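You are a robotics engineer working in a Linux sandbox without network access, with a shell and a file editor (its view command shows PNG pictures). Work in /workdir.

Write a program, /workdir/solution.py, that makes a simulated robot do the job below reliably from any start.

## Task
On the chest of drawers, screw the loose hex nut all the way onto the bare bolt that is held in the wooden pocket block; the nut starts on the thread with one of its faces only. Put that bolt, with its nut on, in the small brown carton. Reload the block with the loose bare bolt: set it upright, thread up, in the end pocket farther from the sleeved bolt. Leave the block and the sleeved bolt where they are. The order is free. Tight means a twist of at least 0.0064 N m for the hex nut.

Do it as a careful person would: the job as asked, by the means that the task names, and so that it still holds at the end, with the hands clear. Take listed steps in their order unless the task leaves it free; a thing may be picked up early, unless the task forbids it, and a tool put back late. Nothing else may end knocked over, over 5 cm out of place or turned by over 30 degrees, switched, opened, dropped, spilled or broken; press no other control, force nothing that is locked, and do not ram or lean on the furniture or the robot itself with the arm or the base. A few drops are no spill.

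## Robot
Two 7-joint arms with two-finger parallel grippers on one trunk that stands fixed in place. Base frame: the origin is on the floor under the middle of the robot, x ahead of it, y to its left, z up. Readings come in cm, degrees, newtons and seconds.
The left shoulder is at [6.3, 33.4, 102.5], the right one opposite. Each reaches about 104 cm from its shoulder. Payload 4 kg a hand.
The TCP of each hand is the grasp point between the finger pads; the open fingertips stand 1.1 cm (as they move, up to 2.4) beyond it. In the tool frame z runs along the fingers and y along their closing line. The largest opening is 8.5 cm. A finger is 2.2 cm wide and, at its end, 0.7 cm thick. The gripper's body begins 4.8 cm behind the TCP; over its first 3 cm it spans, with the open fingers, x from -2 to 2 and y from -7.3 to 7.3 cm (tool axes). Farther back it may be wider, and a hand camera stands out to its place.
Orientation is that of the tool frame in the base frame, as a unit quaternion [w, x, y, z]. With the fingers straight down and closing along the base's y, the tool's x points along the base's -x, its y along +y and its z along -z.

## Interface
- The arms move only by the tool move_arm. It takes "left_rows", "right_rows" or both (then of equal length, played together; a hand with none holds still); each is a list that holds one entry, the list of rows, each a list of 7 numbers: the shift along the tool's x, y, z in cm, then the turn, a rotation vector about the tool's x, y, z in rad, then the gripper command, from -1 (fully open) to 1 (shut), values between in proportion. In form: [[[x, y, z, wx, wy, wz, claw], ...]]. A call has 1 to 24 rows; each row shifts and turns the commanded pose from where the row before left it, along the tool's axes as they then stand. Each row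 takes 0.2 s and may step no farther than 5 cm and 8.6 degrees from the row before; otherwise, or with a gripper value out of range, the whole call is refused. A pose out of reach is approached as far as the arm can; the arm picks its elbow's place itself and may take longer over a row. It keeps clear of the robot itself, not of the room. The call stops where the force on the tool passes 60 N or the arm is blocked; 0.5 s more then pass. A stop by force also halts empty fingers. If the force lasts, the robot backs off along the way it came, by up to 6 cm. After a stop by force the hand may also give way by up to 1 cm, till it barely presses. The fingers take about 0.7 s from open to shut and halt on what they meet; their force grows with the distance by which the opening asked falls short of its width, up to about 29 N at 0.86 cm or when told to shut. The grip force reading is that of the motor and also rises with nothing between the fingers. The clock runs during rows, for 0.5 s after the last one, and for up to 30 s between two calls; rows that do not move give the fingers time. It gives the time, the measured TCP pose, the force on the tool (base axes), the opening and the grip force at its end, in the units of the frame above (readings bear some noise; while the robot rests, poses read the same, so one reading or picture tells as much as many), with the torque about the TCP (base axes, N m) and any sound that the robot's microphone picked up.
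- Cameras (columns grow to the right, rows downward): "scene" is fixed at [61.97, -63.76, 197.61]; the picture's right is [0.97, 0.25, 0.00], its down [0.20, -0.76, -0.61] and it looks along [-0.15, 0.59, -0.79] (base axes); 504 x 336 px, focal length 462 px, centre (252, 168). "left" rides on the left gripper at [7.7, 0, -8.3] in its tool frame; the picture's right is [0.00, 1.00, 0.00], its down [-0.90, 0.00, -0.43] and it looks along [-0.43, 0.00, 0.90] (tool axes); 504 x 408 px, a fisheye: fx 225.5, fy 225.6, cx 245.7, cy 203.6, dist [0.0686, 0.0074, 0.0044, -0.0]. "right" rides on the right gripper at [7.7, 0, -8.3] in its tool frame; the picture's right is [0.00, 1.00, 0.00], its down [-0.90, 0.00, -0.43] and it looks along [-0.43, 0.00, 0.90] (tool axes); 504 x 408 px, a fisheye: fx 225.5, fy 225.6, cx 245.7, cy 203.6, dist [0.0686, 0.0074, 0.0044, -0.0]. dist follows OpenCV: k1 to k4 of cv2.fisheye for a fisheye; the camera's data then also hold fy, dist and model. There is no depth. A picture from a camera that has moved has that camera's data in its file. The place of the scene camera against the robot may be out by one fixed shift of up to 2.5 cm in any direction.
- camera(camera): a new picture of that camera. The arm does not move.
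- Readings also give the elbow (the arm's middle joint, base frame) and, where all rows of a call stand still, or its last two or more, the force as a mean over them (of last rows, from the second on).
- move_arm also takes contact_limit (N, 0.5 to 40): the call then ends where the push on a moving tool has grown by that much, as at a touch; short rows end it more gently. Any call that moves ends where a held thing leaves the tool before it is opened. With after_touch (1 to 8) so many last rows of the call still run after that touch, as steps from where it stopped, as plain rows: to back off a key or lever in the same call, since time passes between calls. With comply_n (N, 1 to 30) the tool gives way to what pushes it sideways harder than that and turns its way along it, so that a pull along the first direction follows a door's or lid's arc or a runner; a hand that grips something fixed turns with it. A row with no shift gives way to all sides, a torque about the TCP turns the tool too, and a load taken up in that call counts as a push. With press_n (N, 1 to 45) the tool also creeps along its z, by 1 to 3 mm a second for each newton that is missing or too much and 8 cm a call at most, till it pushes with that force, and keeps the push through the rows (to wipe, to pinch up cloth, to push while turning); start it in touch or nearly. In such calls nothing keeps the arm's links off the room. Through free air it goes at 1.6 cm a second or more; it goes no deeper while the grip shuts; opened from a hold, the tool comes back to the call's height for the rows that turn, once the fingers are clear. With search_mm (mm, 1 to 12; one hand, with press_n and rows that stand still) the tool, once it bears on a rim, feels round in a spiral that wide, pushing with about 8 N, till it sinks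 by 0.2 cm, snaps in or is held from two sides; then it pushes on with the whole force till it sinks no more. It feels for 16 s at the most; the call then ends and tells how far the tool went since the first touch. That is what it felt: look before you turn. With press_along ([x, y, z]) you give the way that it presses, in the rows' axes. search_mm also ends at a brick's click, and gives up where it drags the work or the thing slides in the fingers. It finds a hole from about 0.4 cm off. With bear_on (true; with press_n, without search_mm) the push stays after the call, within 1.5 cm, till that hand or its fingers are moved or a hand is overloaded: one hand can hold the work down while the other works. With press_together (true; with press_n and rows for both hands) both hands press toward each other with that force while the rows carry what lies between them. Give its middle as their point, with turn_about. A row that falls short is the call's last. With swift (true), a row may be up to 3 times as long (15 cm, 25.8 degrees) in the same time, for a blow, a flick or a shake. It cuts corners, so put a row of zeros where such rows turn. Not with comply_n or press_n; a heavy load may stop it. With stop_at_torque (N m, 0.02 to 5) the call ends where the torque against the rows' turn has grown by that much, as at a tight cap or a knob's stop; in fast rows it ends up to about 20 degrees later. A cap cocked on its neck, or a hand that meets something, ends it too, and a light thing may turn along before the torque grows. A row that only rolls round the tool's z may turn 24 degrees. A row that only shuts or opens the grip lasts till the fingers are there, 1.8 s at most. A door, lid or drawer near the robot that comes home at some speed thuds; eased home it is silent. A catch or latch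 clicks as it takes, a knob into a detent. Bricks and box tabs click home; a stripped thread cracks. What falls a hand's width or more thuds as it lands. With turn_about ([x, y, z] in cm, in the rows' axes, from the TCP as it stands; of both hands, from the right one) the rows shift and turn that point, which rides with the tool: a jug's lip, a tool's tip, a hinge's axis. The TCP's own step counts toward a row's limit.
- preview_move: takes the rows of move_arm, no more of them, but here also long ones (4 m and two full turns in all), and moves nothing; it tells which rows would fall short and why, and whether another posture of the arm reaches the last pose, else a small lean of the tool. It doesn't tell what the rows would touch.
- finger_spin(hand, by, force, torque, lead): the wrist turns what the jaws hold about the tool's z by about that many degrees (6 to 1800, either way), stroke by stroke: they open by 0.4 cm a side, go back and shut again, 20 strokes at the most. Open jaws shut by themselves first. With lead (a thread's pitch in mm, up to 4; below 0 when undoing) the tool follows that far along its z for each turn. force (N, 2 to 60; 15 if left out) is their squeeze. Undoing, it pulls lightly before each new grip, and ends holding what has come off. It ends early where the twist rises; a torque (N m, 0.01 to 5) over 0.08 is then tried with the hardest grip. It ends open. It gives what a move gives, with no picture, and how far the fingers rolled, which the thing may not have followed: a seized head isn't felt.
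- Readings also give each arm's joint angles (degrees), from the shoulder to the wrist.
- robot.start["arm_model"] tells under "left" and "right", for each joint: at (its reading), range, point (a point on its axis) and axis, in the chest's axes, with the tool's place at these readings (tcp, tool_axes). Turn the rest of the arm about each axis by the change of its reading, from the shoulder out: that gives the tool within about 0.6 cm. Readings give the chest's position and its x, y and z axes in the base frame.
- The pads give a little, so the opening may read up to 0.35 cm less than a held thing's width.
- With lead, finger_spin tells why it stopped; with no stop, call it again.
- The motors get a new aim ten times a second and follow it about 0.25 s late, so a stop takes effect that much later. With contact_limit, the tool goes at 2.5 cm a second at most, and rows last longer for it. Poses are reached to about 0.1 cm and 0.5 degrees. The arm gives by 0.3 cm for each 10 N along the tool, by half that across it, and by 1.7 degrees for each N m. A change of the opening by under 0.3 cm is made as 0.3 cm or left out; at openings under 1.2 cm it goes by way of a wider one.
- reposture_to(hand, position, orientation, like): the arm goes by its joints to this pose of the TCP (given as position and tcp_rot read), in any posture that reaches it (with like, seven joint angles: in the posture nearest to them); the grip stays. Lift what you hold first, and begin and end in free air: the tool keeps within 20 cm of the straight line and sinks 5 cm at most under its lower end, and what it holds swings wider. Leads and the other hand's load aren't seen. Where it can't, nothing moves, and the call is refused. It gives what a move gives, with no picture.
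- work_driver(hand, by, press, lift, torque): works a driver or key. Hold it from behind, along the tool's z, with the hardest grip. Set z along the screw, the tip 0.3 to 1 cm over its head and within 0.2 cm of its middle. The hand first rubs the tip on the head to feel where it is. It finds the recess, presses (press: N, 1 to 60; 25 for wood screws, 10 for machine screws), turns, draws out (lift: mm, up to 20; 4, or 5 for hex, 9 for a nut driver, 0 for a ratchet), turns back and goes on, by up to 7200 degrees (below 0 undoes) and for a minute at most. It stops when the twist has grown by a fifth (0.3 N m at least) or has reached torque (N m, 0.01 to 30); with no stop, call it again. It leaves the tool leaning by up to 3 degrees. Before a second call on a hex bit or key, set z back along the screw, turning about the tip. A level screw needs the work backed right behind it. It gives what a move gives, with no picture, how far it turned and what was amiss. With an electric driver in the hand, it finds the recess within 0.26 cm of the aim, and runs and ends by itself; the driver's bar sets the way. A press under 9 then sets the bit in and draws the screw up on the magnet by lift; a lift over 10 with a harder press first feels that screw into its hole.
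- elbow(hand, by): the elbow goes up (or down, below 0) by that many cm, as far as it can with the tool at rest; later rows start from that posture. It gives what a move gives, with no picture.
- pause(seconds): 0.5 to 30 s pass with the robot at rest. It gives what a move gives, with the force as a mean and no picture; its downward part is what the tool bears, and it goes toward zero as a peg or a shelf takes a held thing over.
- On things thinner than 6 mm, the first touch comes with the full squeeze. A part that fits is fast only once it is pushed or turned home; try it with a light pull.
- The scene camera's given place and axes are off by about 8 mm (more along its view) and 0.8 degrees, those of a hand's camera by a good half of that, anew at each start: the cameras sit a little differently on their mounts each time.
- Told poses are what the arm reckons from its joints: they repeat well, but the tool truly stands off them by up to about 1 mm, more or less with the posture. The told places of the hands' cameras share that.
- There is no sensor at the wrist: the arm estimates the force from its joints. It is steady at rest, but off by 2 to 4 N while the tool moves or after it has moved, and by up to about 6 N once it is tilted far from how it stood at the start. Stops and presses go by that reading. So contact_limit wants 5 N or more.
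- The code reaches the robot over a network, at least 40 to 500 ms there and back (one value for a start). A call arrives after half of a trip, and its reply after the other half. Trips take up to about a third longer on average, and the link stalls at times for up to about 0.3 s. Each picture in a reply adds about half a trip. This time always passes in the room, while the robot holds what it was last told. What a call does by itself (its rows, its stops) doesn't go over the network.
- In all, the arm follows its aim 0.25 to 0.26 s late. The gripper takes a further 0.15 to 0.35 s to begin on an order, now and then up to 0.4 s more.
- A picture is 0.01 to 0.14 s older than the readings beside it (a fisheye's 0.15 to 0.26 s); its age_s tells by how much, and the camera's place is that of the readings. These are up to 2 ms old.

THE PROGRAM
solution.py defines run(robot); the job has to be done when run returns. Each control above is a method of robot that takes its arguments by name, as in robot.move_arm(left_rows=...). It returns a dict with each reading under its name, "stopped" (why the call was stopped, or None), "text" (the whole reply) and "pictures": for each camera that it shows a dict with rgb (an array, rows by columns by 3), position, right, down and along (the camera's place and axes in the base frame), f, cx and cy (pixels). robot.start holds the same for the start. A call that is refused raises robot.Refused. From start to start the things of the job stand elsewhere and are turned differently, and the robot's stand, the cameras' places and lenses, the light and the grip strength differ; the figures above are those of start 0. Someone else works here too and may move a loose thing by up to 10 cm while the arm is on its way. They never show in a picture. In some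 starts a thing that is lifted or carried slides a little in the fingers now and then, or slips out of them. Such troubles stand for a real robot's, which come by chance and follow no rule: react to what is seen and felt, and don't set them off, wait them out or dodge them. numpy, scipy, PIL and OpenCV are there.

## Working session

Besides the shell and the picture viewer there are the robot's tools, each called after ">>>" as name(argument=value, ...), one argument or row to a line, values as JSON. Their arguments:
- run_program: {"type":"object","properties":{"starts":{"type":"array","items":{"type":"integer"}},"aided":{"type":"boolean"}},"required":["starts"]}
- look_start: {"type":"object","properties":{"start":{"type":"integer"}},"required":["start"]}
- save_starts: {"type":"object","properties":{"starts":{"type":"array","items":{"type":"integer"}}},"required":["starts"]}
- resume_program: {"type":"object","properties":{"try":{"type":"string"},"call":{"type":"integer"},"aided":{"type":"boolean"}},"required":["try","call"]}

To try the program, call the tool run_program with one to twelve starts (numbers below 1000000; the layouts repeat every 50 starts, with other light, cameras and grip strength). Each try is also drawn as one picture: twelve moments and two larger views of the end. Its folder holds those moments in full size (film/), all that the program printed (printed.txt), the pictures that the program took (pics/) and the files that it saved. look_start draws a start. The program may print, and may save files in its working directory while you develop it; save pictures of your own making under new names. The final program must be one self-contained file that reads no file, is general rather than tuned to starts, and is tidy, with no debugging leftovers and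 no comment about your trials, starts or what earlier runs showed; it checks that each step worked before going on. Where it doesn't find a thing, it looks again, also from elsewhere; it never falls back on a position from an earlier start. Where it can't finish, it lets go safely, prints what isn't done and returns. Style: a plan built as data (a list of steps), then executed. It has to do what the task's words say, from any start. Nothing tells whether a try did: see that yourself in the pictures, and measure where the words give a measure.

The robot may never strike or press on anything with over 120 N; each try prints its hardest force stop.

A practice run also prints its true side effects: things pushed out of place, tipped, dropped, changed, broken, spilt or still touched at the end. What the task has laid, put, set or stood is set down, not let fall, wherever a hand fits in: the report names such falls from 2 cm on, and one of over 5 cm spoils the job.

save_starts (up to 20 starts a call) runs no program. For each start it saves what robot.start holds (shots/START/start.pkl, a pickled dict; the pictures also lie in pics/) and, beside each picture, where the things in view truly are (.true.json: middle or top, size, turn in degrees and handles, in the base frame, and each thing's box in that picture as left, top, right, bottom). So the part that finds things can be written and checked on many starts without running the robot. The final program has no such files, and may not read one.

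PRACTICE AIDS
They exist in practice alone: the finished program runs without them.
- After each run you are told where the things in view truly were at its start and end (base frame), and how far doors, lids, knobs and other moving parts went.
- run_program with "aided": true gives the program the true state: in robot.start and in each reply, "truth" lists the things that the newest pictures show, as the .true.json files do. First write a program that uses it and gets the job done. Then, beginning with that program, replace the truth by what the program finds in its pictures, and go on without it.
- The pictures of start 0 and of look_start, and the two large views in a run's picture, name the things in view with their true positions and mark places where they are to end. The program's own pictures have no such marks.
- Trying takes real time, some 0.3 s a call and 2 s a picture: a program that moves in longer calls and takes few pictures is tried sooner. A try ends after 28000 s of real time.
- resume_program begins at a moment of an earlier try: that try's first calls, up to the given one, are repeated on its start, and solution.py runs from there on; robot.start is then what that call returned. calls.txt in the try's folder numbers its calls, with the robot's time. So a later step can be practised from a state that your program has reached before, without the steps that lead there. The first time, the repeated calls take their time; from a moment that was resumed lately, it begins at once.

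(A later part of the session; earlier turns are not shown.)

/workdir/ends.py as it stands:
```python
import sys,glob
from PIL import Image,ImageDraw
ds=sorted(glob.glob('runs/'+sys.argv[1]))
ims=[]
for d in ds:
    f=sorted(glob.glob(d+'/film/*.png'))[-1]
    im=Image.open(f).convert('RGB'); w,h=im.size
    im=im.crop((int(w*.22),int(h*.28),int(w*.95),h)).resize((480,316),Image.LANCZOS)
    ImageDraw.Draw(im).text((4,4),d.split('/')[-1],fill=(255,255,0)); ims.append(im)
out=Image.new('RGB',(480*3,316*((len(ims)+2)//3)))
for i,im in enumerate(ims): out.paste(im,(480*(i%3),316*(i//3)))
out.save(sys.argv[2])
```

>>> run_program(
  starts=[903,904,908,913,920,921,923,925,929,934,937,945],
)

```text
start 903: the program ran to its end; ended at 486 s after 199 calls; force stops 0; side effects: none; picture: runs/044_start903/film.png
truly, at the start (base frame, cm): cone bolt middle [71.8, -11.0, 99.4], turned 135.0 degrees; small carton middle [63.6, 24.7, 97.5], turned -15.0 degrees; cone bolt middle [66.0, -20.1, 95.5], turned -45.0 degrees; first pocket of the block top [71.8, -11.0, 96.2], turned 135.0 degrees; flat washer middle [61.2, -0.4, 102.1], turned -165.0 degrees; expansion sleeve middle [61.2, -0.4, 99.5], turned -165.0 degrees; pocket block middle [62.9, -2.1, 96.2], turned 135.0 degrees
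truly, at the end (base frame, cm): cone bolt middle [63.8, 24.6, 96.0], turned -110.0 degrees; small carton middle [63.6, 24.7, 97.5], turned -15.0 degrees; cone bolt middle [72.0, -10.8, 99.4], turned 90.0 degrees; first pocket of the block top [72.0, -10.9, 96.2], turned 135.0 degrees; hex nut middle [60.9, 25.3, 96.1], turned -104.0 degrees; flat washer middle [61.4, -0.4, 102.0], turned -165.0 degrees; expansion sleeve middle [61.4, -0.4, 99.5], turned -165.0 degrees; sleeved and washered bolt middle [61.4, -0.4, 99.4], turned -165.0 degrees
truly, parts that move: top chest drawer slides from 0 (shut) to 343 (open) mm: 0 at the start, 0 to 0 on the way, 0 at the end; desk fan speed dial turns from 0 (shut) to 120 (open) degrees: 0 at the start, 0 to 0 on the way, 0 at the end; desk fan vanes turns from 0 (shut) to 180 (open) degrees: 0 at the start, 0 to 0 on the way, 0 at the end; second chest drawer slides from 0 (shut) to 343 (open) mm: 0 at the start, 0 to 0 on the way, 0 at the end
The job is done.

start 904: the program ran to its end; ended at 476 s after 196 calls; force stops 0; side effects: none; picture: runs/044_start904/film.png
truly, at the start (base frame, cm): cone bolt middle [57.6, -11.0, 99.4], turned 135.0 degrees; small carton middle [50.3, 28.4, 97.5], turned 36.0 degrees; cone bolt middle [51.9, -20.1, 95.5], turned -45.0 degrees; first pocket of the block top [57.6, -11.0, 96.2], turned 135.0 degrees; flat washer middle [47.0, -0.4, 102.1], turned -165.0 degrees; expansion sleeve middle [47.0, -0.4, 99.5], turned -165.0 degrees; pocket block middle [48.8, -2.1, 96.2], turned 135.0 degrees; hex nut middle [59.4, 1.4, 95.3], turned 45.0 degrees; desk fan plug middle [76.9, 13.3, 109.0], turned -45.0 degrees
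truly, at the end (base frame, cm): cone bolt middle [50.8, 28.1, 96.0], turned -61.0 degrees; small carton middle [50.3, 28.4, 97.5], turned 36.0 degrees; cone bolt middle [57.8, -11.1, 99.4], turned 90.0 degrees; first pocket of the block top [57.8, -11.1, 96.2], turned 135.0 degrees; hex nut middle [48.4, 26.3, 96.1], turned -52.0 degrees; flat washer middle [47.2, -0.5, 102.0], turned -165.0 degrees; expansion sleeve middle [47.2, -0.5, 99.5], turned -165.0 degrees; sleeved and washered bolt middle [47.2, -0.5, 99.4], turned -165.0 degrees; pocket block middle [49.0, -2.3, 96.2], turned 135.0 degrees; desk fan plug middle [76.9, 13.3, 109.0], turned -45.0 degrees
truly, parts that move: desk fan vanes turns from 0 (shut) to 180 (open) degrees: 0 at the start, 0 to 0 on the way, 0 at the end; desk fan speed dial turns from 0 (shut) to 120 (open) degrees: 0 at the start, 0 to 0 on the way, 0 at the end; top chest drawer slides from 0 (shut) to 343 (open) mm: 0 at the start, 0 to 0 on the way, 0 at the end; second chest drawer slides from 0 (shut) to 343 (open) mm: 0 at the start, 0 to 0 on the way, 0 at the end
The job is done.

start 908: the program ran to its end; ended at 500 s after 191 calls; force stops 0; side effects: none; picture: runs/044_start908/film.png
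truly, at the start (base frame, cm): cone bolt middle [64.7, -11.0, 99.4], turned 135.0 degrees; small carton middle [59.8, 24.0, 97.5], turned -104.0 degrees; cone bolt middle [59.0, -20.1, 95.5], turned -45.0 degrees; first pocket of the block top [64.7, -11.0, 96.2], turned 135.0 degrees; expansion sleeve middle [54.1, -0.4, 99.5], turned -165.0 degrees; pocket block middle [55.9, -2.1, 96.2], turned 135.0 degrees; hex nut middle [66.5, 1.4, 95.3], turned 45.0 degrees
truly, at the end (base frame, cm): cone bolt middle [60.8, 24.0, 96.0], turned 171.0 degrees; small carton middle [59.8, 24.0, 97.5], turned -104.0 degrees; cone bolt middle [64.6, -11.1, 99.4], turned 90.0 degrees; first pocket of the block top [64.6, -11.0, 96.2], turned 135.0 degrees; hex nut middle [60.3, 21.0, 96.1], turned -10.0 degrees; flat washer middle [54.1, -0.4, 102.0], turned -165.0 degrees; expansion sleeve middle [54.1, -0.4, 99.5], turned -165.0 degrees; sleeved and washered bolt middle [54.1, -0.4, 99.4], turned -165.0 degrees; pocket block middle [55.8, -2.2, 96.2], turned 135.0 degrees
truly, parts that move: top chest drawer slides from 0 (shut) to 343 (open) mm: 0 at the start, 0 to 0 on the way, 0 at the end; desk fan speed dial turns from 0 (shut) to 120 (open) degrees: 0 at the start, 0 to 0 on the way, 0 at the end; desk fan vanes turns from 0 (shut) to 180 (open) degrees: 0 at the start, 0 to 0 on the way, 0 at the end; second chest drawer slides from 0 (shut) to 343 (open) mm: 0 at the start, 0 to 0 on the way, 0 at the end
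The job is done.

start 913: the program ran to its end; ended at 446 s after 209 calls; force stops 0; side effects: none; picture: runs/044_start913/film.png
truly, at the start (base frame, cm): cone bolt middle [61.2, -14.5, 99.4], turned 135.0 degrees; small carton middle [63.6, 14.5, 97.5], turned 56.0 degrees; cone bolt middle [55.4, -23.6, 95.5], turned -45.0 degrees; first pocket of the block top [61.2, -14.5, 96.2], turned 135.0 degrees; flat washer middle [50.6, -3.9, 102.1], turned -165.0 degrees; expansion sleeve middle [50.6, -3.9, 99.5], turned -165.0 degrees; sleeved and washered bolt middle [50.6, -3.9, 99.4], turned -165.0 degrees; pocket block middle [52.3, -5.6, 96.2], turned 135.0 degrees; hex nut middle [62.9, -2.1, 95.3], turned 45.0 degrees
truly, at the end (base frame, cm): cone bolt middle [63.4, 13.8, 96.0], turned 59.0 degrees; small carton middle [63.6, 14.5, 97.5], turned 56.0 degrees; cone bolt middle [61.6, -14.4, 99.4], turned 91.0 degrees; first pocket of the block top [61.5, -14.4, 96.2], turned 135.0 degrees; hex nut middle [60.9, 15.4, 96.1], turned -124.0 degrees; flat washer middle [50.8, -3.9, 102.0], turned -164.0 degrees; expansion sleeve middle [50.8, -3.9, 99.5], turned -164.0 degrees; sleeved and washered bolt middle [50.8, -3.9, 99.4], turned -165.0 degrees; pocket block middle [52.6, -5.6, 96.2], turned 135.0 degrees
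truly, parts that move: desk fan vanes turns from 0 (shut) to 180 (open) degrees: 0 at the start, 0 to 0 on the way, 0 at the end; top chest drawer slides from 0 (shut) to 343 (open) mm: 0 at the start, 0 to 0 on the way, 0 at the end; desk fan speed dial turns from 0 (shut) to 120 (open) degrees: 0 at the start, 0 to 0 on the way, 0 at the end; second chest drawer slides from 0 (shut) to 343 (open) mm: 0 at the start, 0 to 0 on the way, 0 at the end
The job is done.

start 920: the program ran to its end; ended at 497 s after 201 calls; force stops 0; side effects: none; picture: runs/044_start920/film.png
truly, at the start (base frame, cm): cone bolt middle [68.2, -14.5, 99.4], turned 135.0 degrees; small carton middle [64.0, 16.9, 97.5], turned 45.0 degrees; cone bolt middle [62.5, -23.6, 95.5], turned -45.0 degrees; first pocket of the block top [68.2, -14.5, 96.2], turned 135.0 degrees; flat washer middle [57.6, -3.9, 102.1], turned -165.0 degrees; expansion sleeve middle [57.6, -3.9, 99.5], turned -165.0 degrees; pocket block middle [59.4, -5.6, 96.2], turned 135.0 degrees; hex nut middle [70.0, -2.1, 95.3], turned 45.0 degrees
truly, at the end (base frame, cm): cone bolt middle [64.3, 16.8, 96.0], turned -47.0 degrees; small carton middle [64.0, 16.9, 97.5], turned 45.0 degrees; cone bolt middle [68.4, -14.5, 99.4], turned 91.0 degrees; first pocket of the block top [68.3, -14.5, 96.2], turned 135.0 degrees; hex nut middle [62.3, 14.6, 96.1], turned -42.0 degrees; flat washer middle [57.7, -3.9, 102.0], turned -165.0 degrees; expansion sleeve middle [57.7, -3.9, 99.5], turned -165.0 degrees; sleeved and washered bolt middle [57.7, -3.9, 99.4], turned -165.0 degrees; pocket block middle [59.5, -5.7, 96.2], turned 135.0 degrees
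truly, parts that move: top chest drawer slides from 0 (shut) to 343 (open) mm: 0 at the start, 0 to 0 on the way, 0 at the end; desk fan speed dial turns from 0 (shut) to 120 (open) degrees: 0 at the start, 0 to 0 on the way, 0 at the end; desk fan vanes turns from 0 (shut) to 180 (open) degrees: 0 at the start, 0 to 0 on the way, 0 at the end; second chest drawer slides from 0 (shut) to 343 (open) mm: 0 at the start, 0 to 0 on the way, 0 at the end
The job is done.

start 921: the program ran to its end; ended at 477 s after 205 calls; force stops 0; side effects: none; picture: runs/044_start921/film.png
truly, at the start (base frame, cm): cone bolt middle [64.7, -3.9, 99.4], turned 135.0 degrees; small carton middle [65.0, 28.8, 97.5], turned 80.0 degrees; cone bolt middle [59.0, -13.0, 95.5], turned -45.0 degrees; first pocket of the block top [64.7, -3.9, 96.2], turned 135.0 degrees; flat washer middle [54.1, 6.7, 102.1], turned -165.0 degrees; expansion sleeve middle [54.1, 6.7, 99.5], turned -165.0 degrees; pocket block middle [55.9, 5.0, 96.2], turned 135.0 degrees; hex nut middle [66.5, 8.5, 95.3], turned 45.0 degrees
truly, at the end (base frame, cm): cone bolt middle [65.0, 28.6, 96.0], turned -119.0 degrees; small carton middle [65.0, 28.8, 97.5], turned 80.0 degrees; cone bolt middle [64.8, -3.8, 99.4], turned 91.0 degrees; first pocket of the block top [64.8, -3.9, 96.2], turned 135.0 degrees; flat washer middle [54.2, 6.7, 102.0], turned -165.0 degrees; expansion sleeve middle [54.2, 6.7, 99.5], turned -165.0 degrees; sleeved and washered bolt middle [54.2, 6.7, 99.4], turned -165.0 degrees; hex nut middle [62.0, 29.2, 96.1], turned -101.0 degrees; pocket block middle [55.9, 4.9, 96.2], turned 135.0 degrees
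truly, parts that move: top chest drawer slides from 0 (shut) to 343 (open) mm: 0 at the start, 0 to 0 on the way, 0 at the end; desk fan speed dial turns from 0 (shut) to 120 (open) degrees: 0 at the start, 0 to 0 on the way, 0 at the end; desk fan vanes turns from 0 (shut) to 180 (open) degrees: 0 at the start, 0 to 0 on the way, 0 at the end; second chest drawer slides from 0 (shut) to 343 (open) mm: 0 at the start, 0 to 0 on the way, 0 at the end
The job is done.

start 923: the program ran to its end; ended at 460 s after 220 calls; force stops 0; side effects: none; picture: runs/044_start923/film.png
truly, at the start (base frame, cm): cone bolt middle [68.2, -14.5, 99.4], turned 135.0 degrees; small carton middle [54.0, 20.2, 97.5], turned -135.0 degrees; cone bolt middle [62.5, -23.6, 95.5], turned -45.0 degrees; first pocket of the block top [68.2, -14.5, 96.2], turned 135.0 degrees; flat washer middle [57.6, -3.9, 102.1], turned -165.0 degrees; expansion sleeve middle [57.6, -3.9, 99.5], turned -165.0 degrees; pocket block middle [59.4, -5.6, 96.2], turned 135.0 degrees; hex nut middle [70.0, -2.1, 95.3], turned 45.0 degrees
truly, at the end (base frame, cm): cone bolt middle [54.3, 20.5, 96.0], turned -47.0 degrees; small carton middle [54.0, 20.2, 97.5], turned -135.0 degrees; cone bolt middle [68.4, -14.5, 99.4], turned 90.0 degrees; first pocket of the block top [68.4, -14.4, 96.2], turned 135.0 degrees; hex nut middle [52.2, 18.3, 96.1], turned -42.0 degrees; flat washer middle [57.7, -3.8, 102.0], turned -165.0 degrees; expansion sleeve middle [57.7, -3.8, 99.5], turned -165.0 degrees; sleeved and washered bolt middle [57.7, -3.8, 99.4], turned -165.0 degrees; pocket block middle [59.5, -5.6, 96.2], turned 135.0 degrees
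truly, parts that move: top chest drawer slides from 0 (shut) to 343 (open) mm: 0 at the start, 0 to 0 on the way, 0 at the end; desk fan speed dial turns from 0 (shut) to 120 (open) degrees: 0 at the start, 0 to 0 on the way, 0 at the end; desk fan vanes turns from 0 (shut) to 180 (open) degrees: 0 at the start, 0 to 0 on the way, 0 at the end; second chest drawer slides from 0 (shut) to 343 (open) mm: 0 at the start, 0 to 0 on the way, 0 at the end
The job is done.

start 925: the program ran to its end; ended at 482 s after 197 calls; force stops 0; side effects: none; picture: runs/044_start925/film.png
truly, at the start (base frame, cm): cone bolt middle [64.7, -18.0, 99.4], turned 135.0 degrees; small carton middle [68.4, 13.5, 97.5], turned 111.0 degrees; cone bolt middle [59.0, -27.2, 95.5], turned -45.0 degrees; first pocket of the block top [64.7, -18.0, 96.2], turned 135.0 degrees; flat washer middle [54.1, -7.4, 102.1], turned -165.0 degrees; expansion sleeve middle [54.1, -7.4, 99.5], turned -165.0 degrees; pocket block middle [55.9, -9.2, 96.2], turned 135.0 degrees; hex nut middle [66.5, -5.6, 95.3], turned 45.0 degrees; desk fan plug middle [84.0, 6.2, 109.0], turned -45.0 degrees
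truly, at the end (base frame, cm): cone bolt middle [68.6, 13.6, 96.0], turned -76.0 degrees; small carton middle [68.4, 13.5, 97.5], turned 111.0 degrees; cone bolt middle [64.6, -18.2, 99.4], turned 90.0 degrees; first pocket of the block top [64.6, -18.1, 96.2], turned 135.0 degrees; flat washer middle [54.0, -7.4, 102.0], turned -165.0 degrees; expansion sleeve middle [54.0, -7.4, 99.5], turned -165.0 degrees; sleeved and washered bolt middle [54.0, -7.4, 99.4], turned -165.0 degrees; pocket block middle [55.8, -9.2, 96.2], turned 135.0 degrees; hex nut middle [65.7, 12.7, 96.1], turned -72.0 degrees
truly, parts that move: top chest drawer slides from 0 (shut) to 343 (open) mm: 0 at the start, 0 to 0 on the way, 0 at the end; desk fan speed dial turns from 0 (shut) to 120 (open) degrees: 0 at the start, 0 to 0 on the way, 0 at the end; desk fan vanes turns from 0 (shut) to 180 (open) degrees: 0 at the start, 0 to 0 on the way, 0 at the end; second chest drawer slides from 0 (shut) to 343 (open) mm: 0 at the start, 0 to 0 on the way, 0 at the end
The job is done.

start 929: the program ran to its end; ended at 453 s after 214 calls; force stops 0; side effects: none; picture: runs/044_start929/film.png
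truly, at the start (base frame, cm): cone bolt middle [68.2, -7.4, 99.4], turned 135.0 degrees; small carton middle [61.8, 27.2, 97.5], turned 47.0 degrees; cone bolt middle [62.5, -16.5, 95.5], turned -45.0 degrees; first pocket of the block top [68.2, -7.4, 96.2], turned 135.0 degrees; flat washer middle [57.6, 3.2, 102.1], turned -165.0 degrees; expansion sleeve middle [57.6, 3.2, 99.5], turned -165.0 degrees; pocket block middle [59.4, 1.4, 96.2], turned 135.0 degrees; hex nut middle [70.0, 5.0, 95.3], turned 45.0 degrees
truly, at the end (base frame, cm): cone bolt middle [62.2, 27.1, 96.0], turned -50.0 degrees; small carton middle [61.8, 27.2, 97.5], turned 47.0 degrees; cone bolt middle [68.6, -7.7, 99.4], turned 90.0 degrees; first pocket of the block top [68.5, -7.7, 96.2], turned 135.0 degrees; hex nut middle [60.2, 24.8, 96.1], turned -40.0 degrees; flat washer middle [57.9, 2.9, 102.0], turned -165.0 degrees; expansion sleeve middle [57.9, 2.9, 99.5], turned -165.0 degrees; sleeved and washered bolt middle [57.9, 2.9, 99.4], turned -165.0 degrees; pocket block middle [59.7, 1.1, 96.2], turned 135.0 degrees
truly, parts that move: top chest drawer slides from 0 (shut) to 343 (open) mm: 0 at the start, 0 to 0 on the way, 0 at the end; desk fan speed dial turns from 0 (shut) to 120 (open) degrees: 0 at the start, 0 to 0 on the way, 0 at the end; desk fan vanes turns from 0 (shut) to 180 (open) degrees: 0 at the start, 0 to 0 on the way, 0 at the end; second chest drawer slides from 0 (shut) to 343 (open) mm: 0 at the start, 0 to 0 on the way, 0 at the end
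The job is done.

start 934: the program ran to its end; ended at 462 s after 211 calls; force stops 0; side effects: none; picture: runs/044_start934/film.png
truly, at the start (base frame, cm): cone bolt middle [68.2, -7.4, 99.4], turned 135.0 degrees; small carton middle [74.7, 16.5, 97.5], turned -40.0 degrees; cone bolt middle [62.5, -16.5, 95.5], turned -45.0 degrees; first pocket of the block top [68.2, -7.4, 96.2], turned 135.0 degrees; flat washer middle [57.6, 3.2, 102.1], turned -165.0 degrees; expansion sleeve middle [57.6, 3.2, 99.5], turned -165.0 degrees; pocket block middle [59.4, 1.4, 96.2], turned 135.0 degrees
truly, at the end (base frame, cm): cone bolt middle [75.6, 16.2, 96.0], turned 145.0 degrees; small carton middle [74.7, 16.5, 97.5], turned -40.0 degrees; cone bolt middle [68.6, -7.4, 99.4], turned 90.0 degrees; first pocket of the block top [68.6, -7.3, 96.2], turned 136.0 degrees; flat washer middle [57.9, 3.2, 102.0], turned -164.0 degrees; expansion sleeve middle [57.9, 3.2, 99.5], turned -164.0 degrees; sleeved and washered bolt middle [57.9, 3.2, 99.4], turned -164.0 degrees; pocket block middle [59.6, 1.5, 96.2], turned 136.0 degrees
truly, parts that move: top chest drawer slides from 0 (shut) to 343 (open) mm: 0 at the start, 0 to 0 on the way, 0 at the end; desk fan speed dial turns from 0 (shut) to 120 (open) degrees: 0 at the start, 0 to 0 on the way, 0 at the end; desk fan vanes turns from 0 (shut) to 180 (open) degrees: 0 at the start, 0 to 0 on the way, 0 at the end; second chest drawer slides from 0 (shut) to 343 (open) mm: 0 at the start, 0 to 0 on the way, 0 at the end
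The job is done.

start 937: the program ran to its end; ended at 441 s after 200 calls; force stops 0; side effects: none; picture: runs/044_start937/film.png
truly, at the start (base frame, cm): cone bolt middle [64.7, -10.9, 99.4], turned 135.0 degrees; small carton middle [64.7, 16.6, 97.5], turned 72.0 degrees; cone bolt middle [59.0, -20.1, 95.5], turned -45.0 degrees; first pocket of the block top [64.7, -10.9, 96.2], turned 135.0 degrees; expansion sleeve middle [54.1, -0.3, 99.5], turned -165.0 degrees; pocket block middle [55.9, -2.1, 96.2], turned 135.0 degrees; hex nut middle [66.5, 1.4, 95.3], turned 45.0 degrees
truly, at the end (base frame, cm): cone bolt middle [64.8, 16.3, 96.0], turned -113.0 degrees; small carton middle [64.7, 16.6, 97.5], turned 72.0 degrees; cone bolt middle [64.5, -11.0, 99.4], turned 90.0 degrees; first pocket of the block top [64.6, -11.0, 96.2], turned 135.0 degrees; hex nut middle [61.9, 17.1, 96.1], turned -106.0 degrees; flat washer middle [54.1, -0.4, 102.0], turned -165.0 degrees; expansion sleeve middle [54.1, -0.4, 99.5], turned -165.0 degrees; sleeved and washered bolt middle [54.1, -0.4, 99.4], turned -165.0 degrees; pocket block middle [55.8, -2.1, 96.2], turned 135.0 degrees
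truly, parts that move: top chest drawer slides from 0 (shut) to 343 (open) mm: 0 at the start, 0 to 0 on the way, 0 at the end; desk fan speed dial turns from 0 (shut) to 120 (open) degrees: 0 at the start, 0 to 0 on the way, 0 at the end; desk fan vanes turns from 0 (shut) to 180 (open) degrees: 0 at the start, 0 to 0 on the way, 0 at the end; second chest drawer slides from 0 (shut) to 343 (open) mm: 0 at the start, 0 to 0 on the way, 0 at the end
The job is done.

start 945: the program ran to its end; ended at 517 s after 204 calls; force stops 0; side effects: none; picture: runs/044_start945/film.png
truly, at the start (base frame, cm): cone bolt middle [71.8, -10.9, 99.4], turned 135.0 degrees; small carton middle [75.4, 18.8, 97.5], turned -96.0 degrees; cone bolt middle [66.0, -20.1, 95.5], turned -45.0 degrees; first pocket of the block top [71.8, -10.9, 96.2], turned 135.0 degrees; flat washer middle [61.2, -0.3, 102.1], turned -165.0 degrees; expansion sleeve middle [61.2, -0.3, 99.5], turned -165.0 degrees; pocket block middle [62.9, -2.1, 96.2], turned 135.0 degrees
truly, at the end (base frame, cm): cone bolt middle [75.7, 18.7, 96.0], turned -99.0 degrees; small carton middle [75.4, 18.8, 97.5], turned -96.0 degrees; cone bolt middle [71.9, -11.0, 99.4], turned 91.0 degrees; first pocket of the block top [71.8, -11.0, 96.2], turned 135.0 degrees; flat washer middle [61.2, -0.4, 102.0], turned -165.0 degrees; expansion sleeve middle [61.2, -0.4, 99.5], turned -165.0 degrees; sleeved and washered bolt middle [61.2, -0.4, 99.4], turned -165.0 degrees; hex nut middle [72.7, 18.9, 96.1], turned -94.0 degrees
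truly, parts that move: top chest drawer slides from 0 (shut) to 343 (open) mm: 0 at the start, 0 to 0 on the way, 0 at the end; desk fan speed dial turns from 0 (shut) to 120 (open) degrees: 0 at the start, 0 to 0 on the way, 0 at the end; desk fan vanes turns from 0 (shut) to 180 (open) degrees: 0 at the start, 0 to 0 on the way, 0 at the end; second chest drawer slides from 0 (shut) to 343 (open) mm: 0 at the start, 0 to 0 on the way, 0 at the end
The job is done.
```

```bash
cd /workdir && cp solution.py keep/solution_044.py && cp -r src keep/src_044 && python ends.py '044_*' ends044.png && ls runs/044_start934/pics | tail -24 | grep png | tr '\n' ' '; python - <<'EOF'
from PIL import Image
import glob
fs=sorted(glob.glob('/workdir/runs/044_start934/pics/*_left.png'))[-1]
gs=sorted(glob.glob('/workdir/runs/044_start934/pics/*_right.png'))[-1]
a,b=Image.open(fs).convert('RGB'),Image.open(gs).convert('RGB')
o=Image.new('RGB',(2*756,612)); o.paste(a.resize((756,612),Image.LANCZOS),(0,0)); o.paste(b.resize((756,612),Image.LANCZOS),(756,0)); o.save('/workdir/v934.png'); print(fs,gs)
EOF
```

```text
173_left.png 176_left.png 178_left.png 188_left.png 199_left.png 205_right.png 207_right.png 209_right.png 211_right.png 213_right.png 226_right.png 248_right.png /workdir/runs/044_start934/pics/199_left.png /workdir/runs/044_start934/pics/248_right.png
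```

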